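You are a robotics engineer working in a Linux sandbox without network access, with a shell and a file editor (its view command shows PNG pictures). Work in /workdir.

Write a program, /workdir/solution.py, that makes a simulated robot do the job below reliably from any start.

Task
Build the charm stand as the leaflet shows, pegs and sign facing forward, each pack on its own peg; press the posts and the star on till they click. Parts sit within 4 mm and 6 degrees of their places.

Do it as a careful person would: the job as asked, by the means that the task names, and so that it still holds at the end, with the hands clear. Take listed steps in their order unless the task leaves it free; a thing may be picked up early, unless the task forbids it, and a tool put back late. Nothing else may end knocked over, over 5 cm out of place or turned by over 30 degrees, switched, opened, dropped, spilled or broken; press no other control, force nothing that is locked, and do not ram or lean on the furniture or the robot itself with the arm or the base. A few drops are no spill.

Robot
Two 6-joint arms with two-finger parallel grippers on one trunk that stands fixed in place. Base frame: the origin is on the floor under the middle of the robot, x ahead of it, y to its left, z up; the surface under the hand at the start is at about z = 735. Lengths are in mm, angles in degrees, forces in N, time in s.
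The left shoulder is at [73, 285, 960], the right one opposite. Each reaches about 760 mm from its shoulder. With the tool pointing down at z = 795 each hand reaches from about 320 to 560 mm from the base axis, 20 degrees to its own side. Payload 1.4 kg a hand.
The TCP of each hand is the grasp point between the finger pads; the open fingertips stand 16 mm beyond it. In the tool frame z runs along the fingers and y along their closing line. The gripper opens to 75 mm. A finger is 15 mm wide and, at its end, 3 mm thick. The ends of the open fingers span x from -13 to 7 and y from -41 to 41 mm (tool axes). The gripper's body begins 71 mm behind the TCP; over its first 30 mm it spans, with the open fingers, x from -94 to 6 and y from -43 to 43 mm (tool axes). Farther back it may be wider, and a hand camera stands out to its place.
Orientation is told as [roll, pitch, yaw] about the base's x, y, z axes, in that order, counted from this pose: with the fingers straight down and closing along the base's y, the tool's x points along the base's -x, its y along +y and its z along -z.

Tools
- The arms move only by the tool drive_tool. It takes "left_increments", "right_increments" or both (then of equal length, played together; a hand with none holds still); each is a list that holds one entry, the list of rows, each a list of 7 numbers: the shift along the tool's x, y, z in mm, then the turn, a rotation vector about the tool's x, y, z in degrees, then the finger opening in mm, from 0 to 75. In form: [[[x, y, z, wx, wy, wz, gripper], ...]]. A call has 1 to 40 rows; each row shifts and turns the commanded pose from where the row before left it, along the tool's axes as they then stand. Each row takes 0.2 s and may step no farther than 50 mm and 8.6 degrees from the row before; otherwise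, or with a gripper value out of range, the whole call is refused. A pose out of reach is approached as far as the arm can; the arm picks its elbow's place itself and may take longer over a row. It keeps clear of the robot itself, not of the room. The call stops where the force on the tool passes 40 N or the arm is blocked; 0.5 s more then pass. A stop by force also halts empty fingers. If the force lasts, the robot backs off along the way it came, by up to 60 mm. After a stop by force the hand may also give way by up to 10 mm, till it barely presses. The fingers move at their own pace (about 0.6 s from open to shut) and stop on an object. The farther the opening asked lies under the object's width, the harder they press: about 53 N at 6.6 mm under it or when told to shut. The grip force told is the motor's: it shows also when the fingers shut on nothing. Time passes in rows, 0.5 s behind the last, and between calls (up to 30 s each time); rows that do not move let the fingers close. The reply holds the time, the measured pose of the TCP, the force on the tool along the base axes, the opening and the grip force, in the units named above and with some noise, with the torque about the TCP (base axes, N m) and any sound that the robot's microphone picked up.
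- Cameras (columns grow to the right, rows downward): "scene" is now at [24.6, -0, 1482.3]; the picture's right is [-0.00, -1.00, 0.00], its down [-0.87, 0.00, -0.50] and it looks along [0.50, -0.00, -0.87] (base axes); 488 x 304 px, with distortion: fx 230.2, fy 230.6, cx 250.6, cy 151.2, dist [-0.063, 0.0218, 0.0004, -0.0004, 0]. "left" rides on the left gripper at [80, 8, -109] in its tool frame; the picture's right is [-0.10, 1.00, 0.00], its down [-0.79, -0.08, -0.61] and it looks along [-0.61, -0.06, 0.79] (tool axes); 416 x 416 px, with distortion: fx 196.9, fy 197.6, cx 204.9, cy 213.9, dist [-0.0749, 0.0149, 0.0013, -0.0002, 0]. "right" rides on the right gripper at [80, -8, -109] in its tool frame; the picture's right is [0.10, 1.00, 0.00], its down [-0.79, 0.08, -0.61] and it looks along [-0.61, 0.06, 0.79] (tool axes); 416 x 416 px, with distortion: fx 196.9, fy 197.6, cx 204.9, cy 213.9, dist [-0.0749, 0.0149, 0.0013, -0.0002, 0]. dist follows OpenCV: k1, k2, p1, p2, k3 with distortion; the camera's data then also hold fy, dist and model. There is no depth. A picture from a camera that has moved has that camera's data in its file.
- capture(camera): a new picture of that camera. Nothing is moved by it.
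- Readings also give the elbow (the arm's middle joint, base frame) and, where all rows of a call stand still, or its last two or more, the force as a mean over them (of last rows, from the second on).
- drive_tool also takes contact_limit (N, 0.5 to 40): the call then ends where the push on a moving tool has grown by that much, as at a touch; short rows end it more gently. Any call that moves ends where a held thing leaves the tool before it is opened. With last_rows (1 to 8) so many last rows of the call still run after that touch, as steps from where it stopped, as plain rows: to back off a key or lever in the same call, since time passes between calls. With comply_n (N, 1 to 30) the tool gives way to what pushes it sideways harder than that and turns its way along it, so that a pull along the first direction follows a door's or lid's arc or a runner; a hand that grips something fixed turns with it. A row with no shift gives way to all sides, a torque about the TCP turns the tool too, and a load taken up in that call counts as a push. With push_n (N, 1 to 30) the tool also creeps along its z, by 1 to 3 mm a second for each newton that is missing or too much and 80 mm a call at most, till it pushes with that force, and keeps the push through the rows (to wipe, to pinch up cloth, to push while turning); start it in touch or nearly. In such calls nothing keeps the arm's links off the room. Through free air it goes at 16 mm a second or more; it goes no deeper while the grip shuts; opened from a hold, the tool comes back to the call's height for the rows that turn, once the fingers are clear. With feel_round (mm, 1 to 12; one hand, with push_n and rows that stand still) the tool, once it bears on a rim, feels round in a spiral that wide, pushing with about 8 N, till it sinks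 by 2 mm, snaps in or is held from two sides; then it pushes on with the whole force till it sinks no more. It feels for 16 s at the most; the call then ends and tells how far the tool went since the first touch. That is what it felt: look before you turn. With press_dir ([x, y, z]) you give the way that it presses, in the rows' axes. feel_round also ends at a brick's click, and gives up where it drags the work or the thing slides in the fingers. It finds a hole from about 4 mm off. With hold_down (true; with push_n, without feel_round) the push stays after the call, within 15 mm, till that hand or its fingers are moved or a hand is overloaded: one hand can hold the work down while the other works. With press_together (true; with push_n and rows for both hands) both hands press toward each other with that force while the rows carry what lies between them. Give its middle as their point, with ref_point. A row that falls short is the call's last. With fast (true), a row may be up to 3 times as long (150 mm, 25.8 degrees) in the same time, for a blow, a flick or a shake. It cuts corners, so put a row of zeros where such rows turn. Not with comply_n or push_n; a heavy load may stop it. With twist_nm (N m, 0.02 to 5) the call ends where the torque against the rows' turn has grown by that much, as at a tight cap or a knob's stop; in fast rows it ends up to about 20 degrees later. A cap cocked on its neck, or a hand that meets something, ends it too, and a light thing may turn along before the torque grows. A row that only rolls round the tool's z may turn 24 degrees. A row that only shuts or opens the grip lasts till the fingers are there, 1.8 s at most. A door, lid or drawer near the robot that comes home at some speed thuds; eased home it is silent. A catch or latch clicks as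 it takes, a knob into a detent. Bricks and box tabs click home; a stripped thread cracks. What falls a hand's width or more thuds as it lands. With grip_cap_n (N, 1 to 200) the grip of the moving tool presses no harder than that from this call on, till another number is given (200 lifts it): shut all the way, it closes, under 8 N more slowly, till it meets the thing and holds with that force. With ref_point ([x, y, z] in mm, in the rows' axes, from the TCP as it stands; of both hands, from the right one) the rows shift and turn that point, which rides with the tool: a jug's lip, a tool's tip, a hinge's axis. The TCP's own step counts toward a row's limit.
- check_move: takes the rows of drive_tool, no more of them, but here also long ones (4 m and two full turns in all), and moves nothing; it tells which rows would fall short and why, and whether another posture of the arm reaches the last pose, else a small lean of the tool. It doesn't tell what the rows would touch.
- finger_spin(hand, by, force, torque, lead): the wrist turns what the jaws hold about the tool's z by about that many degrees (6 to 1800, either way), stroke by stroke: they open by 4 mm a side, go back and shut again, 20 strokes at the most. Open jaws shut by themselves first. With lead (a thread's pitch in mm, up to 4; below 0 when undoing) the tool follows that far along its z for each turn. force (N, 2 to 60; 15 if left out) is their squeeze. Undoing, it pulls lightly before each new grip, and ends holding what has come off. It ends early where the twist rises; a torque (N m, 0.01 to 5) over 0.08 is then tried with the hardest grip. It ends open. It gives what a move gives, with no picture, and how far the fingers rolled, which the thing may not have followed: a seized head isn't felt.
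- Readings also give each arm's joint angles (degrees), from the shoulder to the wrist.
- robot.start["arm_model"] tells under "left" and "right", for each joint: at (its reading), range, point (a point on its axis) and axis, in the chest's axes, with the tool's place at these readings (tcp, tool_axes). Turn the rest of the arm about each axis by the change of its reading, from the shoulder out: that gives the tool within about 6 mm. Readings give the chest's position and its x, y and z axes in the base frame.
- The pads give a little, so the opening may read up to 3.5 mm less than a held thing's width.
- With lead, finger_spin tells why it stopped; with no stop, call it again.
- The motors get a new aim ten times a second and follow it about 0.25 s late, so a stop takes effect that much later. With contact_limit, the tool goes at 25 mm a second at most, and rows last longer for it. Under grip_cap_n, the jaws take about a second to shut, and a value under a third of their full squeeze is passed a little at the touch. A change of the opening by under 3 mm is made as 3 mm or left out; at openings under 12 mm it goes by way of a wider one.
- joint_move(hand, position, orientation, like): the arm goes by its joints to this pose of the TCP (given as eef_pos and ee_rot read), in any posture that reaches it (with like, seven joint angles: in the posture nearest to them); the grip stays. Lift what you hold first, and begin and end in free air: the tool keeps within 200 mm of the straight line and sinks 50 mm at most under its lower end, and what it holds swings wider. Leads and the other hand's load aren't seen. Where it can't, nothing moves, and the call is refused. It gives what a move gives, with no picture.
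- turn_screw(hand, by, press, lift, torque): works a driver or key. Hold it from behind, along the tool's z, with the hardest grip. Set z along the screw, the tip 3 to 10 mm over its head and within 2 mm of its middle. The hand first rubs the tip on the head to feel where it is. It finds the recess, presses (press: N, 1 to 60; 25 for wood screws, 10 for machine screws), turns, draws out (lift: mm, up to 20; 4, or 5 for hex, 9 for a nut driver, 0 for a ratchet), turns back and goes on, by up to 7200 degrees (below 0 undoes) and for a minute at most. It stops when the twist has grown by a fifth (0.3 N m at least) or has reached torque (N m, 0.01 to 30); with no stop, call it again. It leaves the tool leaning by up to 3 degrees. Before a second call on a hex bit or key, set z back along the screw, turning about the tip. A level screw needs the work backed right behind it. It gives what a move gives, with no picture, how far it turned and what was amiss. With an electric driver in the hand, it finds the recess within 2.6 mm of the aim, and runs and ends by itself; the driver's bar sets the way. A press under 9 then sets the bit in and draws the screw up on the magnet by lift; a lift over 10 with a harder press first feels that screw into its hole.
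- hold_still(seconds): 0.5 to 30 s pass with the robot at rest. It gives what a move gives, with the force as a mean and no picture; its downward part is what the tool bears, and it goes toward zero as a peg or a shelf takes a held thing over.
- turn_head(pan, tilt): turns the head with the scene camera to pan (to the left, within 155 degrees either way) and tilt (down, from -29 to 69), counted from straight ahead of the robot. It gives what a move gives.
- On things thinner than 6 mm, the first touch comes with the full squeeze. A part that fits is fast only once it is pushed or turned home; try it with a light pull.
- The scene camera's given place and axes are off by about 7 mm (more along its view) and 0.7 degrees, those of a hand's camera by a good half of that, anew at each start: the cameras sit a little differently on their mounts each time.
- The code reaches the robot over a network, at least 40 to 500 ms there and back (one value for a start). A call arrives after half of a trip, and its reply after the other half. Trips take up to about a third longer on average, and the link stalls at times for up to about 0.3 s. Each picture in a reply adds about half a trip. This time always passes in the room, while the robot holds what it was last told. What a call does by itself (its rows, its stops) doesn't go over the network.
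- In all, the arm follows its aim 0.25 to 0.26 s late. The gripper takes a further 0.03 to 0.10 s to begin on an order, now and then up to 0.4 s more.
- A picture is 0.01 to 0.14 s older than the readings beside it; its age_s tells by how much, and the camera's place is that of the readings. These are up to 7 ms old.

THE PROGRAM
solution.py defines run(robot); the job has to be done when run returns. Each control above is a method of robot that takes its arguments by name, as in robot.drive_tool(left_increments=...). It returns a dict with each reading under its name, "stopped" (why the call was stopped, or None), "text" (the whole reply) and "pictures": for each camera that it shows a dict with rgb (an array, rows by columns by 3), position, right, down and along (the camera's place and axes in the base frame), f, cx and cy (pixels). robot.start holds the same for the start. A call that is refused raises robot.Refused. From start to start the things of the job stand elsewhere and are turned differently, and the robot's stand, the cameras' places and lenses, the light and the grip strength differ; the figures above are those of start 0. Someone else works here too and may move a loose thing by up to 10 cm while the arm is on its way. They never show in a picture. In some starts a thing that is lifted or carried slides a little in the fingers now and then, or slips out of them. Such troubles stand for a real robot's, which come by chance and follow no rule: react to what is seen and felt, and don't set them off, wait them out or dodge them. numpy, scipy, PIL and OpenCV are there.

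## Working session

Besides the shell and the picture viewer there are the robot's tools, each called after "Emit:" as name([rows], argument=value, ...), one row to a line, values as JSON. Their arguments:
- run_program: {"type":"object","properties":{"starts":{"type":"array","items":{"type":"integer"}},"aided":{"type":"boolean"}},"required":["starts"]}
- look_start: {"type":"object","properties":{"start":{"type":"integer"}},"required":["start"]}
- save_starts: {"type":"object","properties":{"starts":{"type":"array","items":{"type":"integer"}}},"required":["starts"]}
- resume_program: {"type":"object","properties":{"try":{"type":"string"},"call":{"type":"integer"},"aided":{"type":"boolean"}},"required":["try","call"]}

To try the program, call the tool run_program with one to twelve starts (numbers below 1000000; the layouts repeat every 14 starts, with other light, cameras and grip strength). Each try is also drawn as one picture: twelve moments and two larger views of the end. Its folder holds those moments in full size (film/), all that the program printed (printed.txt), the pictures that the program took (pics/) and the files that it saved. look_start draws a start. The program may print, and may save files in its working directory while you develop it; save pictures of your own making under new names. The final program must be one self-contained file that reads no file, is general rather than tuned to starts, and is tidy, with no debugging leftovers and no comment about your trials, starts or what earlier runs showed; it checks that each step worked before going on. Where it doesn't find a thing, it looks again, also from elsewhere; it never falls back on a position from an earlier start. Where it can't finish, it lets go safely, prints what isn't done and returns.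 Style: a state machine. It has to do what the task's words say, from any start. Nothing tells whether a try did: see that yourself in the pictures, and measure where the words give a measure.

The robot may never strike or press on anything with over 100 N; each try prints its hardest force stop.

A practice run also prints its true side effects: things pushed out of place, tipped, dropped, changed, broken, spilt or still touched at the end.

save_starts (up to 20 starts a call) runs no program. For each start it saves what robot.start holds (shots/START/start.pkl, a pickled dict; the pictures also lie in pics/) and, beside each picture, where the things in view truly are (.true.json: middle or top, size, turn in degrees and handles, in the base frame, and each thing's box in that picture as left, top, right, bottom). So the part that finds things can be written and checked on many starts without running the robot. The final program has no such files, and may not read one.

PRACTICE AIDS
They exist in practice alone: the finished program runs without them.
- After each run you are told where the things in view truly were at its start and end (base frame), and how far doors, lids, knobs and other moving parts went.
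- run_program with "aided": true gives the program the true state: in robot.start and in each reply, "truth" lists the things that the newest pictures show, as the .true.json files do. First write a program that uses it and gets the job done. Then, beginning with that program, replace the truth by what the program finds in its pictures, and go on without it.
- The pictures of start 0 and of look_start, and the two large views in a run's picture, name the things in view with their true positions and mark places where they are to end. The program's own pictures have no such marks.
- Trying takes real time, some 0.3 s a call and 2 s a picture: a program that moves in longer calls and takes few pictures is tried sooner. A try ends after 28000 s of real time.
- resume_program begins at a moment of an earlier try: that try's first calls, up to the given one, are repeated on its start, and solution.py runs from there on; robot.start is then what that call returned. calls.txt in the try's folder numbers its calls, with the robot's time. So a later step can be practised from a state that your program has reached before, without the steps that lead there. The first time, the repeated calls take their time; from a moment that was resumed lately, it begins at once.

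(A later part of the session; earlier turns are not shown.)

```bash
cd /workdir && tail -n 8 src/a_base.py && head -n 25 src/b_vision.py && cat src/c_belief.py
```

```text
                for a, b in zip(outline, outline[1:]):
                    body.edge(a + 0.1 * (b - a), b - 0.1 * (b - a), X, -X)
        body.block(rectangle(101, 88, -44), -103, -69)
        body.block(circle(36, 8) - (44, 0), -225, -103)
        body.block(rectangle(26, 26), -24, -0.5, CAMERA_MOUNTS[hand])
        body.block(rectangle(100, 20, 35, 4 * SIDES[hand]), -130, -110)
        GRIPPERS[key] = body.done()
    return GRIPPERS[key]
from a_base import *  # dev


# ---------------------------------------------------------------- pictures

# Each colour is a stretch in (log red/green, log blue/green), counted from the mat's colour.
COLOURS = {'mat': [(0.03, -0.04), (-0.08, 0.1)], 'white': [(0.11, -0.14), (0.15, -0.19)],
           'wood': [(0.23, -0.33), (0.42, -0.66)], 'gold': [(0.24, -0.48), (0.36, -1.0)],
           'yellow': [(0.28, -0.65), (0.42, -2.0)], 'red': [(0.85, 0.02), (1.9, 0.2)],
           'pink': [(0.32, -0.03), (0.75, 0.08)], 'purple': [(0.22, 0.2), (0.55, 0.65)],
           'blue': [(-0.24, 0.26), (-0.9, 0.65)], 'teal': [(-0.25, -0.13), (-1.0, -0.14)],
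           'green': [(-0.14, -0.33), (-0.7, -0.8)]}
DIRECTIONS = 12

Marks = namedtuple('Marks', 'points along edge weight spots share')
Fit = namedtuple('Fit', 'pose covariance edges colour share')


class Picture:
    """One camera picture, with its lens and the maps that models are scored on."""

    def __init__(self, data):
        self.focal = np.array([data['f'], data.get('fy', data['f'])])
        self.middle = np.array([data['cx'], data['cy']])
        self.lens = np.array(data['dist'], float)
from b_vision import *  # dev


# ---------------------------------------------------------------- belief

DEBUG = False  # dev
# Standard deviations of what makes an arm's true pose differ from its readings.
ARM_DOUBTS = {'offset': [0.5, 0.7, 1.3, 3.5, 1.5, 2.5],             # joint zeros
              'wander': [0.05, 0.05, 0.07, 0.15, 0.15, 0.15],       # what changes from posture to posture
              'flex': [0.01, 0.06, 0.08, 0.3, 1.0, 0.01],           # degrees per N m
              'slack': [0.25],                                      # roll, by the side that the weight pulls to
              'base': [14, 4, 4, 0.4 * DEG, 0.8 * DEG, 0.01 * DEG],
              'mount': [2.2, 2.2, 5, 0.25 * DEG, 0.25 * DEG, 0.25 * DEG]}
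USUAL_FLEX = np.array([0, 0.08, 0.05, 0.45, 0, 0])
SCENE_DOUBTS = [5, 5, 9, 0.5 * DEG, 0.5 * DEG, 0.5 * DEG]


class Part:
    """A part and what it rides on: None for the table, a hand's name, or the foot."""

    def __init__(self, kind, colour):
        self.kind, self.colour, self.body = kind, colour, BODIES[kind]
        self.woody = colour in ('wood', 'gold')  # then its colour doesn't tell it from the foot
        self.carrier, self.local = None, None
        self.fit = None
        self.misses = self.doubts = 0
        self.seat = None
        self.fallen = False
        self.last = None  # its pose when it was lost

    def __str__(self):
        return f'{self.colour} pack' if self.kind == 'pack' else self.kind

    def plain(self, fit):
        """Whether a fit leaves no doubt. The gold star shows poorly against wood."""
        least = 0.75 if not convincing(fit) else 0.45 if self.kind == 'star' else 0.58
        return fit is not None and fit.edges > least

    @property
    def loose(self):
        return self.seat is None and self.carrier not in SIDES and self.kind not in ('foot', 'leaflet')


class Belief:
    """Kalman filter over the arms' errors, the cameras' mounts and the parts' poses."""

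    def __init__(self, parts):
        self.parts, self.foot = parts, parts[0]
        doubts = {(hand, name): values for hand in SIDES for name, values in ARM_DOUBTS.items()}
        doubts['scene'] = SCENE_DOUBTS
        doubts.update({part: [1.0] * 6 for part in parts})
        ends = np.cumsum([len(values) for values in doubts.values()])
        self.slot = {key: slice(end - len(values), end) for (key, values), end in zip(doubts.items(), ends)}
        self.state = np.zeros(ends[-1])
        self.covariance = np.diag(np.concatenate(list(doubts.values())) ** 2)
        self.joints, self.opening, self.mats = {}, {}, {}
        self.random = np.random.default_rng(0)

    def __getitem__(self, key):
        return self.state[self.slot[key]]

    def known(self):
        return [part for part in self.parts if part.local is not None]

    def forget(self, part):
        part.last = self.where(part)
        part.carrier = part.local = part.seat = None

    def whole(self, part):
        """A part with all that is built on it: their list, and the body of the rigid ones among them."""
        riders = [rider for rider in self.known() if rider.carrier is part]
        rigid = [rider for rider in riders if rider.seat and rider.kind != 'pack']
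        return [part] + rigid, joined([(part.body, np.eye(4))] + [(r.body, r.local) for r in rigid]) if rigid else part.body

    # -- arms

    def bend(self, hand, joints):
        """True joint angles less their readings, with the weight's torques."""
        weight = forward(hand, joints).weight
        bend = self[hand, 'offset'] + self[hand, 'wander'] + weight * (USUAL_FLEX + self[hand, 'flex'])
        bend[:, 5] += self[hand, 'slack'] * np.tanh(weight[:, 5] / 0.05)
        return bend, weight

    def base(self, hand):
        shoulder = pose((60, 300 * SIDES[hand], 960))
        return twisted(shoulder, self[hand, 'base']) @ inv(shoulder)

    def posture(self, hand, joints):
        """Where the arm truly is at these readings."""
        true, base = forward(hand, joints + self.bend(hand, joints)[0]), self.base(hand)
        return Posture(base @ true.tool, place(base, true.points), true.axes @ base[:3, :3].T, true.weight)

    def joints_for(self, hand, tools, rough=False):
        """The readings at which the tool truly has these poses."""
        true = inverse(hand, inv(self.base(hand)) @ tools)
        joints = true - self.bend(hand, self.joints[hand] if rough else true)[0]
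        return joints if rough else true - self.bend(hand, joints)[0]

    def read(self, hand, joints, opening):
        moved = np.linalg.norm(joints - self.joints.get(hand, joints))
        self.joints[hand], self.opening[hand] = joints, opening
        if moved > 0.3:
            self.let_wander(hand, np.exp(-moved / 20))

    def let_wander(self, hand, kept):
        slot = self.slot[hand, 'wander']
        self.state[slot] *= kept
        self.covariance[slot] *= kept
        self.covariance[:, slot] *= kept
        self.covariance[slot, slot] += np.diag(np.square(ARM_DOUBTS['wander'])) * (1 - kept ** 2)

    # -- poses, each with its twist in the world per unit of the state

    def tool_slope(self, hand):
        joints = self.joints[hand]
        tool, points, axes, weight = (value[0] for value in self.posture(hand, joints))
        screws = np.c_[np.cross(points, axes), axes].T * DEG
        slope = np.zeros((6, len(self.state)))
        slope[:, self.slot[hand, 'offset']] = slope[:, self.slot[hand, 'wander']] = screws
        slope[:, self.slot[hand, 'flex']] = screws * weight
        slope[:, self.slot[hand, 'slack']] = screws[:, 5:] * np.tanh(weight[5] / 0.05)
        slope[:, self.slot[hand, 'base']] = adjoint(pose((60, 300 * SIDES[hand], 960)))
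        return tool, slope

    def slope(self, thing):
        if thing is None:
            return np.eye(4), np.zeros((6, len(self.state)))
        if thing in SIDES:
            return self.tool_slope(thing)
        carrier, slope = self.slope(thing.carrier)
        slope[:, self.slot[thing]] = adjoint(carrier @ thing.local)
        return carrier @ thing.local, slope

    def camera_slope(self, picture):
        hand = picture.camera
        carrier, slope = self.slope(hand if hand in SIDES else None)
        key, mount = ((hand, 'mount'), CAMERA_MOUNTS[hand]) if hand in SIDES else ('scene', picture.given)
        camera = twisted(carrier @ mount, self[key])
        slope[:, self.slot[key]] = adjoint(camera)
        return camera, slope

    def where(self, thing):
        if thing is None:
            return np.eye(4)
        if thing in SIDES:
            return self.posture(thing, self.joints[thing]).tool[0]
        return self.where(thing.carrier) @ thing.local

    def middle(self, part):
        return place(self.where(part), part.body.centre)

    def relation(self, reference, thing):
        """One frame seen from another, its slope (a twist in its own axes) and its covariance."""
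        slope = adjoint(inv(thing[0])) @ (thing[1] - reference[1])
        return inv(reference[0]) @ thing[0], slope, slope @ self.covariance @ slope.T + spread(0.02, 0.005)

    # -- updates

    def shift(self, change):
        self.state += change
        for part in self.known():
            part.local = twisted(part.local, self[part])
            self[part][:] = 0

    def observe(self, slope, misfit, deviations):
        cross = self.covariance @ slope.T
        gain = cross @ np.linalg.inv(slope @ cross + np.diag(np.square(deviations)))
        self.covariance -= gain @ cross.T
        self.covariance = (self.covariance + self.covariance.T) / 2
        self.shift(gain @ misfit)

    def put(self, part, carrier, local, covariance):
        """Starts a part's pose afresh."""
        slot = self.slot[part]
        part.carrier, part.local, part.misses = carrier, local, 0
        self.covariance[slot] = self.covariance[:, slot] = 0
        self.covariance[slot, slot] = covariance

    def turn_round(self, part):
        """Takes the back of a part for its front."""
        half, slot = pose(turn=180 * Z), self.slot[part]
        part.local = part.local @ half
        self.covariance[slot] = adjoint(half) @ self.covariance[slot]
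        self.covariance[:, slot] = self.covariance[:, slot] @ adjoint(half).T

    def loosen(self, part, covariance):
        self.covariance[self.slot[part], self.slot[part]] += covariance

    def hand_over(self, part, carrier):
        """Lets a part ride on something else from where it is."""
        part.local, slope, _ = self.relation(self.slope(carrier), self.slope(part))
        part.carrier = carrier
        slot = self.slot[part]
        self.covariance[slot] = slope @ self.covariance
        self.covariance[:, slot] = self.covariance @ slope.T

    def tie(self, part, reference, local, shift, turn, axes=np.eye(4)):
        """Tells the filter that a part lies at `local` on `reference`, with these deviations along `axes`."""
        now, slope, _ = self.relation(self.slope(reference), self.slope(part))
        rows = adjoint(inv(axes))
        self.observe(rows @ slope, rows @ twist_between(now, local), np.diag(spread(shift, turn)) ** 0.5)

    # -- pictures

    def links(self, hand, radius):
        """An arm's links from the shoulder to the wrist, as a body in the world."""
        links, points = Body(), self.posture(hand, self.joints[hand]).points[0]
        for a, b in zip(points[:4], points[1:5]):
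            z = unit(b - a)
            x = unit(np.cross(z, (0.1, 1, 0.1)))
            links.block(circle(radius, 8), -45, np.linalg.norm(b - a) + 45, frame(x, np.cross(z, x), z, a))
        return links

    def arm_screens(self, hand, picture):
        """What an arm hides from a camera."""
        camera, gripper = picture.pose, gripper_body(hand, self.opening[hand])
        seen = inv(camera) @ self.where(hand)
        if picture.camera == hand:
            return screens(gripper, seen, 1.2)[:8]
        fingers = screens(gripper, seen, 12 if picture.camera == 'scene' else 2.5)[:6]
        return np.r_[fingers, screens(gripper, seen, 12)[6:], np.array(self.links(hand, 60).pieces) @ camera]

    def prepare(self, data, camera_name):
        picture = Picture(data)
        picture.camera = camera_name
        camera = picture.pose = self.camera_slope(picture)[0]
        picture.arms = {hand: self.arm_screens(hand, picture) for hand in SIDES}
        if camera_name not in self.mats:
            grid = np.array(list(itertools.product(range(240, 620, 12), range(-480, 400, 12), [TABLE])))
            points = place(inv(camera), grid)
            points = points[picture.shows(points)]
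            pixels = picture.project(points[~hidden(points, self.others(picture, []))]).astype(int)
            self.mats[camera_name] = np.median(picture.chroma[pixels[:, 1], pixels[:, 0]], 0)
        picture.mat = self.mats[camera_name]
        return picture

    def others(self, picture, without, body=None, near=None):
        """All that may hide a body that is seen at `near`: the arms and the other parts."""
        camera = inv(picture.pose)
        planes = list(picture.arms.values())
        for other in self.known():
            seen = camera @ self.where(other)
            if other not in without and (body is None or self.in_line(seen, other.body, near, body)):
                planes.append(screens(other.body, seen, -0.15))
        return np.concatenate(planes)

    @staticmethod
    def in_line(seen, body, other_seen, other_body):
        a, b = place(seen, body.centre), place(other_seen, other_body.centre)
        width = sum(np.arcsin(min((r + 15) / np.linalg.norm(c), 1)) for r, c in ((body.radius, a), (other_body.radius, b)))
        return np.arccos(np.clip(unit(a) @ unit(b), -1, 1)) < width

    def absorb(self, picture, relate, fit):
        """Takes in a fit that was made with the prior that `relate` gives."""
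        _, slope, prior = relate()
        gain = self.covariance @ slope.T @ np.linalg.inv(prior)
        self.covariance -= gain @ (prior - fit.covariance) @ gain.T
        self.covariance = (self.covariance + self.covariance.T) / 2
        for _ in range(2):
            self.shift(gain @ twist_between(relate()[0], fit.pose))
        picture.pose = self.camera_slope(picture)[0]

    def absorb_found(self, picture, part, fit):
        """Binds a part that `find` has found to the camera that saw it."""
        seen, slope, _ = self.relation(self.camera_slope(picture), self.slope(part))
        flat = adjoint(inv(pose(self.middle(part))) @ self.where(part))[:2]
        self.observe(flat @ slope, flat @ twist_between(seen, fit.pose), [1.5, 1.5])

    def fit_fingers(self, picture):
        """Finds how the camera sits on its hand, from the outline of the empty fingers."""
        hand = picture.camera

        def relate():
            return self.relation(self.camera_slope(picture), self.slope(hand))

        seen, _, prior = relate()
        fit = fit_body(picture, gripper_body(hand, self.opening[hand]), None, seen, prior, [], self.random)
        if fit is not None and fit.edges > 0.5:
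            self.absorb(picture, relate, fit)
            picture.arms[hand] = self.arm_screens(hand, picture)
        return fit

    def track(self, picture, part, jump=None):
        """Follows a part in a picture. With `jump`, it may have moved by that much since it was last seen."""
        def relate():
            return self.relation(self.camera_slope(picture), self.slope(part))

        seen, _, prior = relate()
        members, body = self.whole(part) if jump is not None else ([part], part.body)
        if not picture.shows(place(seen, body.rims[::5])).any():
            return None
        others = self.others(picture, members, body, seen)
        fit = fit_body(picture, body, part.colour, seen, prior, others, self.random)
        if jump is None and part.loose and fit is not None and fit.share > 0.5 and fit.edges < 0.72:
            jump = level_doubt(part, self.where(part), 5, 18)
        if jump is not None:
            wide = fit_body(picture, body, part.colour, seen, prior + jump, others, self.random)
            if part.plain(wide):
                moved = twist_between(seen, wide.pose)
                odd = moved @ np.linalg.solve(prior + wide.covariance, moved) > 22
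                if not (convincing(fit) or part.plain(fit)) or (odd and wide.edges > fit.edges + 0.02):
                    note('   jump', part, moved[:3], moved[3:] / DEG, fit and fit.edges, wide.edges)  # dev
                    self.loosen(part, jump)
                    fit = wide
        if (convincing(fit) or part.plain(fit)) and fit.share > 0.12:
            self.absorb(picture, relate, fit)
            if len(members) > 1:
                self.loosen(part, level_doubt(part, self.where(part), 0.5, 0.2))
                self.track(picture, part)
        return fit

    def track_all(self, picture, jumps):
        """Follows every part in view: the stand first, then the large and near ones."""
        def prominence(part):
            size = part.body.radius / np.linalg.norm(self.middle(part) - picture.pose[:3, 3])
            return part.kind == 'foot', part not in jumps, size

        for part in sorted(self.known(), key=prominence, reverse=True):
            part.fit = None if part.kind == 'leaflet' else self.track(picture, part, jumps.get(part))

    def besides(self, part):
        return [other for other in self.known() if part not in (other, other.carrier)]

    def guesses(self, picture, part, rests, inside, most, taken):
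        """Rough poses of a part wherever `inside` allows."""
        def open_to_view(points):
            keep = inside(points)
            keep[keep] = ~hidden(place(inv(picture.pose), points[keep]), np.concatenate(list(picture.arms.values())))
            return keep

        return rough_places(picture, self.whole(part)[1], part.colour, rests, taken, open_to_view, most)

    def taken(self, picture, part, with_foot):
        return picture.covered((other.body, self.where(other)) for other in self.besides(part) if with_foot or other is not self.foot)

    def fit_at(self, picture, part, at, covariance):
        """Fits a part, with all that is built on it, near a pose in the world."""
        body, seen = self.whole(part)[1], inv(picture.pose) @ at
        others = self.others(picture, set(self.parts) - set(self.besides(part)), body, seen)
        return fit_body(picture, body, part.colour, seen, covariance, others, self.random)

    def clashes(self, part, at):
        return any(overlap(part.body, at, other.body, self.where(other)) > 6 for other in self.besides(part))

    def find(self, picture, part, yaws, inside):
        """Looks for a part that stands on the table; returns the best fit and its pose in the world."""
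        def worth(fit):
            return merit(fit) - (0.25 * (1 - fit.share) if fit else 0)

        best = None, None
        for rough in self.guesses(picture, part, [(np.eye(4), yaws)], inside, 10, self.taken(picture, part, True)):
            if part.kind == 'leaflet' or not self.clashes(part, rough):
                fit = self.fit_at(picture, part, rough, level_doubt(part, rough, 3, 6, 1.5))
                if fit is not None and fit.share > 0.35 and worth(fit) > worth(best[0]):
                    best = fit, level(part.body, picture.pose @ fit.pose, rough)
        return best

    def leads(self, picture, part, inside, leaning):
        """Poses, with their covariances, in which one picture may show a part: flat on the table or the foot, or leaning."""
        def over_foot(points):
            return inside(points) & (self.foot.body.distance(place(inv(self.where(self.foot)), points) * (1, 1, 0)) < 20)

        flats, leans = ways_to_lie(part.kind)
        searches = [(leans, FOOT_TOP, inside)] if leaning else [(flats, 0, inside), (flats, FOOT_TOP, over_foot)]
        leads = []
        for rests, height, region in searches[:1 if self.foot.local is None else 2]:
            raised = [(pose(height * Z) @ rest, yaws) for rest, yaws in rests]
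            taken = self.taken(picture, part, part.woody and region is inside)
            for at in self.guesses(picture, part, raised, region, 14 if leaning else 11, taken):
                covariance = level_doubt(part, at, 3, 6, 1.5) + spread(0.1, 1.5)
                if leaning:
                    centre = place(at, part.body.centre)
                    sight = unit(centre - picture.pose[:3, 3])
                    aside = unit(np.cross(sight, Z))
                    covariance = doubt_along(inv(at) @ frame(aside, np.cross(sight, aside), sight, centre), (3, 3, 16), 9)
                for _ in range(1 + leaning):
                    fit = self.fit_at(picture, part, at, covariance)
                    at = picture.pose @ fit.pose if fit else at
                if fit and fit.edges > 0.45:
                    leads.append((at, 4 * fit.covariance + spread(0.7, 1)))
        return leads

    def locate(self, part, pictures, leads):
        """The pose from among the leads that all pictures agree on best, with its fits."""
        found = []
        for at, covariance in leads:
            fits = {}
            for picture in pictures * 2:
                fit = fits[picture] = self.fit_at(picture, part, at, covariance)
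                if fit and fit.edges > 0.45:
                    at, covariance = picture.pose @ fit.pose, fit.covariance + spread(0.4, 0.4)
            if place(at, part.body.rims)[:, 2].min() > TABLE - 8 and not self.clashes(part, at):
                found.append((at, [fit for fit in fits.values() if fit]))
        if not found:
            return None, []
        worth = np.array([sum(fit.share ** 0.5 * (fit.edges - 0.45) for fit in fits) for _, fits in found], float)
        worth += [0.3 * lies_flat(part, at) for at, _ in found]
        for picture in pictures:
            taken = self.taken(picture, part, part.woody)
            shown = picture.patches(part.colour, taken)
            masks = [picture.covered([(part.body, at)]) for at, _ in found]
            gains = [(shown & mask).sum() - (~shown & ~taken & mask).sum() / 2 for mask in masks]
            worth += np.array(gains) / (np.mean([mask.sum() for mask in masks]) + 50)
        for i in np.argsort(-worth)[:6 * DEBUG]: note('   lead', place(found[i][0], part.body.centre), found[i][0][2, :3], worth[i], *[(fit.edges, fit.colour, fit.share) for fit in found[i][1]])  # dev
        return found[worth.argmax()]


def ways_to_lie(kind):
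    """Poses in which a part may lie flat, and others in which it may lean, each with the yaws to try."""
    body, leans = BODIES[kind], []
    for index in range(64 if kind in TOPPLES else 0):
        height = 1 - (index + 0.5) / 32
        up = turns_about(Z, [137.5 * index])[0] @ (np.sqrt(1 - height ** 2), 0, height)
        repeated = up[0] < 0 and kind != 'rail' or up[1] < 0 and kind == 'post'
        if not repeated and abs(up[1]) * body.radius < 45:
            leans.append(unit(np.cross(up, Z)) * np.arccos(height) / DEG)
    yaws = range(0, 360, 8 if body.radius > 100 else 12)
    return [[(body.resting(turn), yaws) for turn in turns] for turns in ([0 * Z, *TOPPLES.get(kind, [])], leans)]


def lies_flat(part, at):
    """Whether a part at this pose rests on one of its faces, on the table or as high as the foot."""
    lowest = place(at, part.body.rims)[:, 2].min() - TABLE
    return abs(at[2, :3]).max() > np.cos(15 * DEG) and min(abs(lowest), abs(lowest - FOOT_TOP)) < 5


def doubt_along(axes, shift, turn):
    """Covariance of a twist from its deviations along and about other axes."""
    return adjoint(axes) @ spread(shift, turn) @ adjoint(axes).T


def level_doubt(part, at, shift, turn, height=0.1):
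    """Covariance of a twist of a part that slides and turns on the table."""
    return doubt_along(inv(at) @ pose(place(at, part.body.centre)), (shift, shift, height), (0.05, 0.05, turn))


def level(body, at, rest):
    """The pose `rest`, slid and turned on the table to agree with `at`."""
    centre, wanted = place(rest, body.centre), place(at, body.centre)
    return pose((*wanted[:2], centre[2]), yaw_of(at @ inv(rest)) * Z) @ pose(-centre) @ rest


def gap(body, poses, other, other_pose, beyond=40.0):
    """The least distance between a body, at any of its poses, and another body; `beyond` at the most."""
    relative = inv(other_pose) @ np.reshape(poses, (-1, 4, 4))
    relative = relative[other.distance(place(relative, body.centre)) < body.radius + beyond]
    least = beyond
    for a, b, poses in ((body, other, relative), (other, body, inv(relative))):
        points = place(poses, a.rims).reshape(-1, 3)
        points = points[((points > b.rims.min(0) - least) & (points < b.rims.max(0) + least)).all(1)]
        if len(points):
            least = min(least, b.distance(points).min())
    return least


def overlap(body, at, other, other_pose):
    """How deep two bodies would stand in each other."""
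    inner = other.distance(place(inv(other_pose) @ at, body.spots)).min()
    return -min(gap(body, at, other, other_pose, 0), inner)
```

```bash
cd /workdir && cat src/d_motion.py src/e_plan.py
```

```text
from c_belief import *  # dev


# ---------------------------------------------------------------- moving an arm

JOINT_STIFFNESS = np.array([6, 6, 6, 0.21, 0.21, 0.21])  # N m per degree that a joint is short of its command
GIVE = 1 / 6  # mm per N by which the tool of a loaded arm lies higher than the readings tell


class Setback(Exception):
    """Something did not go as planned; the state machine looks again and tries anew."""


def tool_axes(angles):
    """The tool's axes from its roll, pitch and yaw."""
    return Rotation.from_euler('xyz', angles, degrees=True).as_matrix() @ FINGERS_DOWN[:3, :3]


class Arm:
    """Drives one arm, keeps count of its commanded pose, and reports its readings to the belief."""

    def __init__(self, robot, belief, hand, sounds):
        self.robot, self.belief, self.hand, self.sounds = robot, belief, hand, sounds
        self.read(robot.start)
        self.asked = self.opening
        self.command = self.told

    def read(self, reply):
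        """Joins the joints' and the tool's readings into one set of joint angles."""
        hand = self.hand
        joints = np.array(reply[f'{hand}_joint angles'], float)[[0, 1, 3, 4, 5, 6]]
        tool, points, axes, _ = (value[0] for value in forward(hand, joints))
        turn = Rotation.from_matrix(tool_axes(reply[f'{hand}_ee_rot']) @ tool[:3, :3].T).as_rotvec()
        misfit = np.r_[reply[f'{hand}_eef_pos'] - tool[:3, 3], turn]
        slope = np.c_[np.cross(axes, tool[:3, 3] - points), axes].T * DEG
        self.joints = joints + slope.T @ np.linalg.solve(slope @ slope.T + spread(0.15, 0.06) / 0.035 ** 2, misfit)
        self.opening = reply[f'{hand}_gripper_width']
        self.force = np.array(reply[f'{hand}_wrist_force'], float)
        self.bearing = self.force[2]
        self.belief.read(hand, self.joints, self.opening)
        self.sounds.hear(reply)
        note_drive(self, reply)  # dev
        if reply.get('stopped'):
            self.command = self.told
            raise Setback(f'the {hand} arm was stopped: {reply["stopped"]}')

    @property
    def tool(self):
        """Where the tool truly is."""
        return self.belief.where(self.hand)

    @property
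    def told(self):
        """Where the readings put the tool."""
        return forward(self.hand, self.joints).tool[0]

    def commands_for(self, tools):
        """The commands that bring the tool to these poses. They keep their lead, which makes up for the friction."""
        return forward(self.hand, self.belief.joints_for(self.hand, tools)).tool @ inv(self.told) @ self.command

    def jump(self, command):
        """Commands a pose close by outright. That repeats better than rows, and tells where the command lies."""
        position = command[:3, 3].round(1)
        angles = Rotation.from_matrix(command[:3, :3] @ FINGERS_DOWN[:3, :3].T).as_euler('xyz', degrees=True).round(1)
        try:
            reply = self.robot.joint_move(hand=self.hand, position=position.tolist(), orientation=angles.tolist(),
                                          like=np.insert(inverse(self.hand, command)[0], 2, 0).tolist())
        except self.robot.Refused:
            note('REFUSED', _sys.exc_info()[1])  # dev
            return self.drive([command], 2)
        self.command = frame(*tool_axes(angles).T, position)
        self.read(reply)

    def drive(self, commands, still, **options):
        """Commands these poses one row after the other, and then `still` rows of rest."""
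        rows, last = [], self.command
        for command in [*commands, *[None] * still]:
            twist = np.zeros(6) if command is None else twist_between(last, command)
            shift, turn = twist[:3].round(1), (twist[3:] / DEG).round(2)  # the robot takes no finer steps
            last = last @ pose(shift, turn)
            rows.append(([*shift.tolist(), *turn.tolist(), self.asked], last))
        for first in range(0, len(rows), 40):
            some, poses = zip(*rows[first:first + 40])
            reply = self.robot.drive_tool(**{f'{self.hand}_increments': [list(some)]}, **options)
            self.command = poses[-1]
            self.read(reply)

    def follow(self, waypoints, pace=36.0, still=3):
        """Moves through joint waypoints, `pace` mm a row at the most, easing in and out."""
        fine = refined(np.vstack([inverse(self.hand, self.command), *waypoints]))
        tools = forward(self.hand, fine).tool
        shifts = np.linalg.norm(np.diff(tools[:, :3, 3], axis=0), axis=1)
        turns = Rotation.from_matrix(np.swapaxes(tools[:-1, :3, :3], 1, 2) @ tools[1:, :3, :3]).magnitude() / DEG
        way = np.r_[0, np.cumsum(np.maximum.reduce([shifts, 5 * turns, 4 * abs(np.diff(fine, axis=0)).max(1)]) + 1e-9)]
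        for count in itertools.count(1):
            steps = np.minimum(np.minimum(np.arange(count) + 1, np.arange(count, 0, -1)) / 3, 1) * pace
            if steps.sum() >= way[-1]:
                break
        marks = np.cumsum(steps) / steps.sum() * way[-1]
        self.drive(forward(self.hand, np.array([np.interp(marks, way, column) for column in fine.T]).T).tool, still)

    def slide(self, tool, still=1):
        """Moves the tool straight to a pose."""
        self.follow(inverse(self.hand, self.commands_for(line(self.tool, tool)[1:])), 14.0, still)

    def shift(self, by, still=1):
        self.slide(pose(by) @ self.tool, still)

    def step(self, by):
        """Shifts the tool by a few millimetres."""
        self.jump(self.commands_for(pose(by) @ self.tool)[0])

    def approach(self, tool, points, way, within, angle, along=1.3, run=8.0):
        """Comes to a pose along `way`, again and again, till these points of the tool end on their lines.

        Friction spoils small steps aside, but the same short run misses by much the same each time.
        """
        points, across = np.reshape(points, (-1, 3)), np.eye(3) - np.outer(way, way)
        free = self.force
        for attempt in range(14):
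            if np.linalg.norm(self.force - free) > 17:
                raise Setback(f'the {self.hand} hand meets something')
            here = place(self.tool, points)
            lags = place(tool, points) - here
            here, lag, ease = here.mean(0), lags.mean(0), 1 + attempt / 10
            ahead, aside = lag @ way, np.linalg.norm(lags @ across, axis=1).max()
            turn = Rotation.from_matrix(tool[:3, :3] @ self.tool[:3, :3].T).as_rotvec() / DEG
            note('   run', ahead, (lags @ across).ravel(), turn, self.bearing)  # dev
            if abs(ahead) < along * ease and aside < within * ease and np.linalg.norm(turn) < angle * ease:
                return
            if ahead > run + 4 or aside > 4:
                self.slide(pose(-run * way) @ tool)
                continue
            askew = np.linalg.norm(turn) > angle * ease or np.linalg.norm((lags[0] - lag) @ across) > 0.6 * within * ease
            gain = 1 if askew or ahead > run / 2 or aside > 1.5 else 0.6
            aim = pose(here + gain * lag, turn * askew) @ pose(-here) @ self.tool
            start, end = self.commands_for(np.array([pose(-run * way) @ aim, aim]))
            if ahead < run / 2 or aside > 1.5 or askew:
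                self.drive([start], 1)
            self.jump(end)
        if np.linalg.norm(place(tool, points) - place(self.tool, points), axis=1).max() > 4:
            raise Setback(f'the {self.hand} arm does not get to its place')

    def sink(self, point, height, load, stride):
        """Steps down till a point of the tool is at that height, or the arm bears that load; returns its height."""
        for _ in range(25):
            over = place(self.tool, point)[2] - height
            note('   sink', over, place(self.tool, point)[:2], self.bearing - load)  # dev
            if over < 0.5 or self.bearing > load:
                break
            self.step(-np.clip(over - 1.5, 1.5, stride) * Z)
        return place(self.tool, point)[2]

    def press(self, point, free):
        """Presses down at a point of the tool, harder and harder, till it hears a snap.

        Each joint is sent as far past its place as a plumb force needs: a plain step down would push aside.
        """
        snaps = self.sounds.snaps
        for force in range(8, 37, 4):
            tool, points, axes, _ = (value[0] for value in self.belief.posture(self.hand, self.joints))
            torques = np.cross(axes, place(tool, point) - points) @ -Z * force / 1000
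            self.follow([np.clip(self.joints + torques / JOINT_STIFFNESS, JOINT_LOW + 1, JOINT_HIGH - 1)], still=2)
            note('   press', force, place(self.tool, point), self.bearing - free)  # dev
            if self.sounds.snaps > snaps or self.bearing > free + 26:
                break
        self.relax()

    def relax(self):
        """Takes the command back to where the arm is, so that it bears on nothing."""
        for _ in range(2):
            self.follow([self.joints], still=2)
            note('   relax', self.tool[:3, 3], self.bearing)  # dev

    def set_fingers(self, opening, squeeze=200):
        self.asked = float(np.clip(opening, 0, 75))
        self.drive([], 2, grip_cap_n=squeeze)


class Sounds:
    """Counts the clicks of the snap fits: a snap as one goes home, a pop as one is torn out."""

    def __init__(self):
        self.snaps = self.pops = 0

    def hear(self, reply):
        heard = str(reply.get('heard') or '')
        self.snaps += heard.count('snap')
        self.pops += heard.count('pop')
from d_motion import *  # dev


# ---------------------------------------------------------------- planning

Grip = namedtuple('Grip', 'tool width cost')
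# A place where a part is taken or left, the way it comes by, and whether it goes into a close fit there.
Spot = namedtuple('Spot', 'at way obstacles fitted', defaults=[False])
Access = namedtuple('Access', 'hand grip at back opening cost strain')


def grips_round(point, closing, width, best_pitch, cost=0.0, pad=(-3, 0, 5), lowest=None):
    """Grips that close along a line through a point of a part, with the fingers from any side.

    With `lowest`, the fingers come from above and their tips end at that height.
    """
    grips = []
    pitches = np.arange(-180, 180, 7.5) if lowest is None else np.arange(-45, 76, 7.5)
    for y, pitch in itertools.product((closing, -closing), pitches):
        z = turns_about(y, [-pitch])[0] @ (X if y[2] else -Z)
        tool = frame(np.cross(y, z), y, z, point) @ pose(-np.array(pad, float))
        if lowest is not None:
            tool[2, 3] += lowest - place(tool, [(6.5, 0, 16), (-3.8, 0, 16)])[:, 2].min()
        grips.append(Grip(tool, width, cost + min(abs(pitch - best_pitch), 60) / 30))
    return grips


GRIPS = {
    'post': [grip for closing in (X, Y) for grip in grips_round((0, 0, 42), closing, 22, 25)
             + grips_round((0, 0, 56), closing, 22, 25, 0.5) + grips_round((0, 0, 0), closing, 10, 25, 2, lowest=70)
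             + grips_round((0, 0, 54), closing, 22, 25, 1.5, (0, 0, 11))],
    'pack': grips_round((0, 0, 22), Y, 40, 35) + grips_round((0, 0, 32), Y, 40, 35, 0.5)
            + grips_round((-3, 0, 35), Y, 40, 20, 1.2, (0, 0, 11))
            + grips_round((0, 0, 31), X, 18, 20, 1) + grips_round((0, 0, 0), X, 2.6, 20, 2.5, lowest=47),
    'rail': [grip for y in (-33, 33) for grip in grips_round((0, y, 0), X, 22, 30, 0, (0, 0, 10), lowest=3)]
            + grips_round((0, 33, 7), X, 22, 180, 1, (0, 0, 13)) + grips_round((-5, 33, 7), Z, 14, 0, 3, (0, 0, 8))
            + grips_round((-24, 0, PEG_HEIGHT), Y, 4.6, 45, 4, (1.3, 0, 17)),
    'sign': [grip for y, cost in ((0, 0), (-30, 1.5), (30, 1.5)) for grip in grips_round((0, y, 21), X, 20, 30, cost)]
            + [grip for closing in turns_about(Z, np.arange(0, 180, 30)) @ Y
               for grip in grips_round((0, 0, 0), closing, 5.4, 55, 3, (3.5, 0, 12), lowest=SIGN_TOP + 1.7)]
            + [grip for y in (-25, 25) for grip in grips_round((0, y, 18), Z, 36, 0, 1, (0, 0, 11))],
    'star': grips_round((0, 0, 0), X, 8, 30, 0, lowest=15) + grips_round((0, 0, 25), Y, 32.4, 30, 0.5)
            + grips_round((0, 0, 26), Y, 32.4, 30, 1.5, (1, 0, 14)) + grips_round((0, 0, 23), X, 8, 30, 1.5, (0, 0, 10))
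            + [grip for closing in (X, Y) for grip in grips_round((0, 0, 7), closing, 20, 30, 2, (1, 0, 13))],
}
SYMMETRIES = {'post': (0, 90, 180, 270), 'pack': (0, 180), 'star': (0, 180)}
MOVE_COST = 2.5
PARKED = {hand: pose((230, 480 * side, 970)) @ FINGERS_DOWN for hand, side in SIDES.items()}
LIFT = 30 * Z
FINGERTIPS = np.array([1.3, 0, 16])
OVER_ALL = POST_TOP + 12  # what travels this high passes over any loose part, seen or not


def alike(part, at):
    """The poses that look the same as this one. A pack or star keeps its front as long as that is known."""
    angles = SYMMETRIES.get(part.kind, [0]) if part.kind == 'post' or part.fallen else [0]
    return [at @ pose(turn=angle * Z) for angle in angles]


class Planner:
    """Finds grips, places to set a part down, and ways for the arms that touch nothing."""

    def __init__(self, belief):
        self.belief = belief
        self.failures = []

    def obstacles(self, *without):
        return [(part.body, self.belief.where(part)) for part in self.belief.known()
                if part not in without] + [(PLATFORM, np.eye(4))]

    def arm_obstacles(self, hand):
        belief = self.belief
        return [(gripper_body(hand, belief.opening[hand]), belief.where(hand)), (belief.links(hand, 45).done(), np.eye(4))]

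    def room(self, hand, tools):
        return joint_room(self.belief.joints_for(hand, tools, rough=True))

    def clearance(self, hand, tools, opening, obstacles, enough=15.0):
        """The least gap that the gripper and the forearm leave to the obstacles."""
        gripper = gripper_body(hand, opening)
        points = self.belief.posture(hand, self.belief.joints_for(hand, tools, rough=True)).points
        forearm = np.concatenate([np.linspace(points[:, 2], points[:, 3], 6), points[None, :, 4]]).reshape(-1, 3)
        least = enough
        for body, at in obstacles:
            least = min(gap(gripper, tools, body, at, least), body.distance(place(inv(at), forearm)).min() - 50)
            if least < 0:
                break
        return least

    @staticmethod
    def headroom(hand, tools):
        """The fingertips' height over the table, or that of the housing and the camera less a margin."""
        corners = gripper_body(hand, 30).corners
        fingers, rest = ((tools[..., 2, :3] @ np.vstack(some).T).min(-1) for some in (corners[:6], corners[6:]))
        return np.minimum(fingers, rest - 5) + tools[..., 2, 3] - TABLE

    def strain(self, hand, tools, fitted=False):
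        """A cost for tool poses near the arm's limits or like one that failed; infinite for those out of reach."""
        tools = np.reshape(tools, (-1, 4, 4))
        costs, clear = np.full(len(tools), np.inf), self.headroom(hand, tools) > 2
        if not clear.any():
            return costs
        tools = tools[clear]
        joints = self.belief.joints_for(hand, tools, rough=True)
        room = joint_room(joints)
        cost = np.maximum(12 - room, 0) / 5
        for failed in (tool for name, tool in self.failures if name == hand):
            cost += 1.5 * ((np.linalg.norm(tools[:, :3, 3] - failed[:3, 3], axis=1) < 25)
                           & ((tools[:, :3, :3] * failed[:3, :3]).sum((1, 2)) > 1 + 2 * np.cos(12 * DEG)))
        if fitted:
            # The soft wrist pushes along the line from itself to the fingers, and a straight elbow steps coarsely.
            push = unit(tools[:, :3, 3] - self.belief.posture(hand, joints).points[:, 3])
            cost += 12 * (1 + push[:, 2]) + np.maximum(1 / np.sin(np.clip(joints[:, 2] - 14, 5, 90) * DEG) - 1.4, 0)
        costs[clear] = np.where(room > 2, cost, np.inf)
        return costs

    def access(self, hand, part, grip, spot):
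        """How a grip on a part can be taken or given up at a spot; None if it can't."""
        tool = spot.at @ grip.tool
        carried = line(tool, pose(spot.way) @ tool, 15)
        strain = self.strain(hand, tool, spot.fitted)[0]
        if np.isinf(strain) or self.room(hand, carried).min() < 1:
            return None
        loaded = self.clearance(hand, carried, grip.width, spot.obstacles)
        if loaded < 3:
            return None
        best = None
        for spare, (along, up) in itertools.product((20, 12, 8), ((40, 15), (0, 45), (45, 0))):
            back, opening = up * Z - along * tool[:3, 2], min(grip.width + spare, 75)
            empty = line(tool, pose(back) @ tool, 12)
            if self.room(hand, empty).min() < 1 or gap(gripper_body(hand, opening), empty, part.body, spot.at, 2) < 1:
                continue
            free = min(loaded, self.clearance(hand, empty, opening, spot.obstacles, loaded))
            cost = grip.cost + strain + max(10 - free, 0) / 3 + (20 - spare) ** 2 / 100
            if free >= 2.5 and (best is None or cost < best.cost):
                best = Access(hand, grip, spot.at, back, opening, cost, strain)
                if free >= min(loaded, 10):
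                    break
        return best

    def candidates(self, part, spot):
        """The cost of each of a part's grips for each hand, judged by reach alone."""
        grips = GRIPS[part.kind]
        tools, costs = spot.at @ np.array([grip.tool for grip in grips]), np.array([grip.cost for grip in grips])
        return np.array([costs + self.strain(hand, tools, spot.fitted) for hand in SIDES])

    def accesses(self, part, spots, most):
        """The best few ways to hold a part at any of these spots."""
        found = []
        for spot, hand, grip in cheapest(np.array([self.candidates(part, spot) for spot in spots]), 300):
            access = self.access(list(SIDES)[hand], part, GRIPS[part.kind][grip], spots[spot])
            if access and len(found := found + [access]) == most:
                break
        return sorted(found, key=lambda access: access.cost)

    def direct(self, part, start, goal):
        """The best pair of accesses that takes a part from one spot to another in one grip."""
        goals = [goal._replace(at=at) for at in alike(part, goal.at)]
        costs = self.candidates(part, start) + np.array([self.candidates(part, spot) for spot in goals])
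        best, least = None, np.inf
        for spot, hand, grip in cheapest(costs, 150):
            if costs[spot, hand, grip] >= least - 0.3:
                break
            hand, grip = list(SIDES)[hand], GRIPS[part.kind][grip]
            take = self.access(hand, part, grip, start)
            leave = take and self.access(hand, part, grip, goals[spot])
            if leave and take.cost + leave.cost < least:
                best, least = (take, leave), take.cost + leave.cost
        return best

    def poke(self, point):
        """The hand, and its turn, that can best press down on a point with its shut fingers."""
        turns = np.array([pose(turn=yaw * Z) @ pose(turn=-pitch * Y) @ FINGERS_DOWN
                          for yaw in range(-90, 91, 15) for pitch in range(5, 51, 5)])
        tools = pose(point + 10 * Z) @ turns @ pose(-FINGERTIPS)
        for hand, index in cheapest(np.array([self.strain(hand, tools, True) for hand in SIDES]), 60):
            hand, way = list(SIDES)[hand], line(tools[index], pose(LIFT) @ tools[index])
            if self.room(hand, way).min() > 1 and self.clearance(hand, way, 0, self.obstacles()) > 4:
                return hand, turns[index]
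        return None

    def free_places(self, part, obstacles):
        """Poses on the bare table, with a cost for being crowded or far off. Only a fallen part may lie on its side."""
        body, near = part.body, self.belief.where(part)[:3, 3]
        rests = [pose(turn=yaw * Z) for yaw in (range(0, 360, 20) if part.fallen or part.kind == 'post' else range(-60, 61, 20))]
        if part.fallen:
            rests += [pose(turn=yaw * Z) @ body.resting(turn) for turn in TOPPLES[part.kind][:2] for yaw in range(0, 360, 30)]
        step = 30 if body.radius > 100 else 45
        places = np.array([pose((x, y, TABLE)) @ rest for x in range(240, 620, step) for y in range(-495, 496, step)
                           for rest in rests])
        points = place(places, body.rims[::len(body.rims) // 50])
        room = np.full(len(places), 60.0)
        for other, at in obstacles:
            close = other.distance(place(inv(at) @ places, body.centre)) < body.radius + 60
            if close.any():
                room[close] = np.minimum(room[close], other.distance(place(inv(at), points[close])).min(1))
        cost = (60 - room) / 25 + np.linalg.norm(places[:, :3, 3] - near, axis=1) / 200
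        return places[room > 18], cost[room > 18]

    def relay(self, part, start, goal, later, held=None):
        """The first move on the cheapest way to a goal that sets the part down on the table in between.

        Returns its two accesses and the whole way's cost. `later` is what will stand about when the part
        is taken again, and `held` the access by which it is in the hand already. Every hold is first judged
        by reach alone; those on the cheapest way are then checked in full, till that way stands.
        """
        places, crowding = self.free_places(part, [*start.obstacles, *later])
        if not len(places):
            return None
        holds = [(hand, grip) for hand in SIDES for grip in GRIPS[part.kind]] + ([held[:2]] if held else [])
        ends = [start] + [goal._replace(at=at) for at in alike(part, goal.at)] if goal else [start]
        spots = ends + [Spot(at, LIFT, among) for among in (start.obstacles, later) for at in places]
        table = np.array([grip.cost + self.strain(hand, places @ grip.tool) for hand, grip in holds], np.float32).T
        costs = np.vstack([np.resize(self.candidates(part, spot), len(holds)) for spot in ends]
                          + [table + crowding[:, None], table], dtype=np.float32)
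        checked = {}
        if held:
            costs[:len(ends), -1] = costs[-len(places):, -1] = costs[0] = np.inf
            costs[0, -1], checked[0, len(holds) - 1] = 0, held
        best, least = None, np.inf
        for attempt in range(250):
            way = cheapest_way(costs, len(ends))
            if way is None or least < sum(costs[link] for link in way) + MOVE_COST * (len(way) // 2) + attempt / 25:
                break
            for spot, hold in way:
                if (spot, hold) not in checked:
                    access = checked[spot, hold] = self.access(holds[hold][0], part, holds[hold][1], spots[spot])
                    if not access:
                        costs[:, hold] += 0.2
                        costs[spot] += 0.2 * (spot >= len(ends))
                    costs[spot, hold] += access.cost - holds[hold][1].cost - access.strain if access else np.inf
                if not checked[spot, hold]:
                    break
            total = sum(costs[link] for link in way) + MOVE_COST * (len(way) // 2)
            if total < least:
                best, least = (checked[way[0]], checked[way[1]], total - MOVE_COST), total
        return best

    def route(self, hand, goal, opening):
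        """Joint waypoints to a tool pose, lifted and drawn in as far as it takes to pass clear."""
        belief = self.belief
        held = [part for part in belief.known() if part.carrier == hand]
        obstacles = self.obstacles(*held) + self.arm_obstacles(other_hand(hand))

        def height(tools):
            return min([self.headroom(hand, tools).min()]
                       + [place(tools @ part.local, part.body.rims[::7])[..., 2].min() - TABLE for part in held])

        def free(tools):
            return min(self.clearance(hand, tools, opening, obstacles, 25), height(tools) + 8,
                       *(gap(part.body, tools @ part.local, body, at, 25) for part in held for body, at in obstacles))

        def detours(tool):
            """Joint paths out from a pose that are no tighter than the pose itself, with their lengths."""
            inward = unit(((60, 300 * SIDES[hand], 0) - tool[:3, 3]) * (1, 1, 0))
            ways = [(0, belief.joints_for(hand, tool))]
            for up, back in itertools.product((0, 30, 60, 100, 150, 220), (0, 50, 110)):
                tools = line(tool, pose(up * Z + back * inward) @ tool, 12)
                if up + back and self.room(hand, tools[1:]).min() > 1 and free(tools[1:]) > tightest:
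                    ways.append((np.hypot(up, 1.5 * back), belief.joints_for(hand, tools)))
            return ways

        def swept(first, last):
            return belief.posture(hand, refined(np.array([first, last]))).tool

        start = belief.where(hand)
        tightest = min(free(start[None]), free(goal[None]), 15) - 1.5
        outs, backs = detours(start), detours(goal)
        best, widest = None, 0
        for (_, out), (_, back) in sorted(itertools.product(outs, backs), key=lambda pair: pair[0][0] + pair[1][0]):
            tools = swept(out[-1], back[-1])
            away = np.minimum(*(np.linalg.norm((tools[:, :3, 3] - end[:3, 3])[:, :2], axis=1) for end in (start, goal))) > 35
            width = max(height(tools[away]) - OVER_ALL + 20, 8) if away.any() else 25
            if width > widest and away.any():
                width = min(width, free(tools[away]))
            if width > widest and (away.all() or free(tools[~away]) > tightest):
                best, widest = np.r_[out[1:], back[::-1]], width
                if width >= 20:
                    break
        for margin in (16, 8):
            if widest < margin - 3:
                found = self.ramble(*([path for _, path in ways] for ways in (outs, backs)),
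                                    lambda first, last: free(swept(first, last)) > margin)
                best, widest = (best, widest) if found is None else (found, margin)
        if widest < 4:
            raise Setback(f'no clear way for the {hand} arm')
        return best

    def ramble(self, outs, backs, clear):
        """Joins two sets of joint paths by growing them toward random postures; None if they don't meet."""
        ends = np.array([path[-1] for path in outs + backs])
        low, high = np.maximum(ends.min(0) - 15, JOINT_LOW + 4), np.minimum(ends.max(0) + 15, JOINT_HIGH - 4)
        for via in self.belief.random.uniform(low, high, (120, 6)):
            nearest = [min(paths, key=lambda path: np.linalg.norm(path[-1] - via)) for paths in (outs, backs)]
            reached = [clear(via, via) and clear(path[-1], via) for path in nearest]
            if all(reached):
                return np.r_[nearest[0][1:], [via], nearest[1][::-1]]
            for paths, path, grown in zip((outs, backs), nearest, reached):
                paths += [np.r_[path, [via]]] * bool(grown)
        return None


def cheapest(costs, most):
    """Indices of the lowest finite costs, in order."""
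    order = np.argsort(costs, axis=None)[:most]
    return zip(*np.unravel_index(order[np.isfinite(costs.ravel()[order])], costs.shape))


def cheapest_way(costs, ends):
    """The cheapest chain of (spot, hold) from the start over places on the table to a goal, or None.

    The rows of `costs` are the start and the goals (`ends` in all), the places to put down at, and the same to take from.
    """
    puts, takes = np.split(costs[ends:], 2)
    onward = costs[1:ends].min(0) if ends > 1 else np.zeros(costs.shape[1], costs.dtype)
    stages, best, least = [], None, np.inf
    while len(stages) < 4 and least > (len(stages) + 1) * (MOVE_COST + 2):
        again = takes + onward
        down = puts + again.min(1, keepdims=True) + MOVE_COST
        stages.insert(0, (down, again))
        onward = down.min(0)
        if (costs[0] + onward).min() < least:
            best, least = ((costs[0] + onward).argmin(), list(stages)), (costs[0] + onward).min()
    if best is None:
        return None
    way = [(0, best[0])]
    for down, again in best[1]:
        stop = down[:, way[-1][1]].argmin()
        way += [(ends + stop, way[-1][1]), (ends + len(puts) + stop, again[stop].argmin())]
    return way + [(1 + costs[1:ends, way[-1][1]].argmin(), way[-1][1])] if ends > 1 else way
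```

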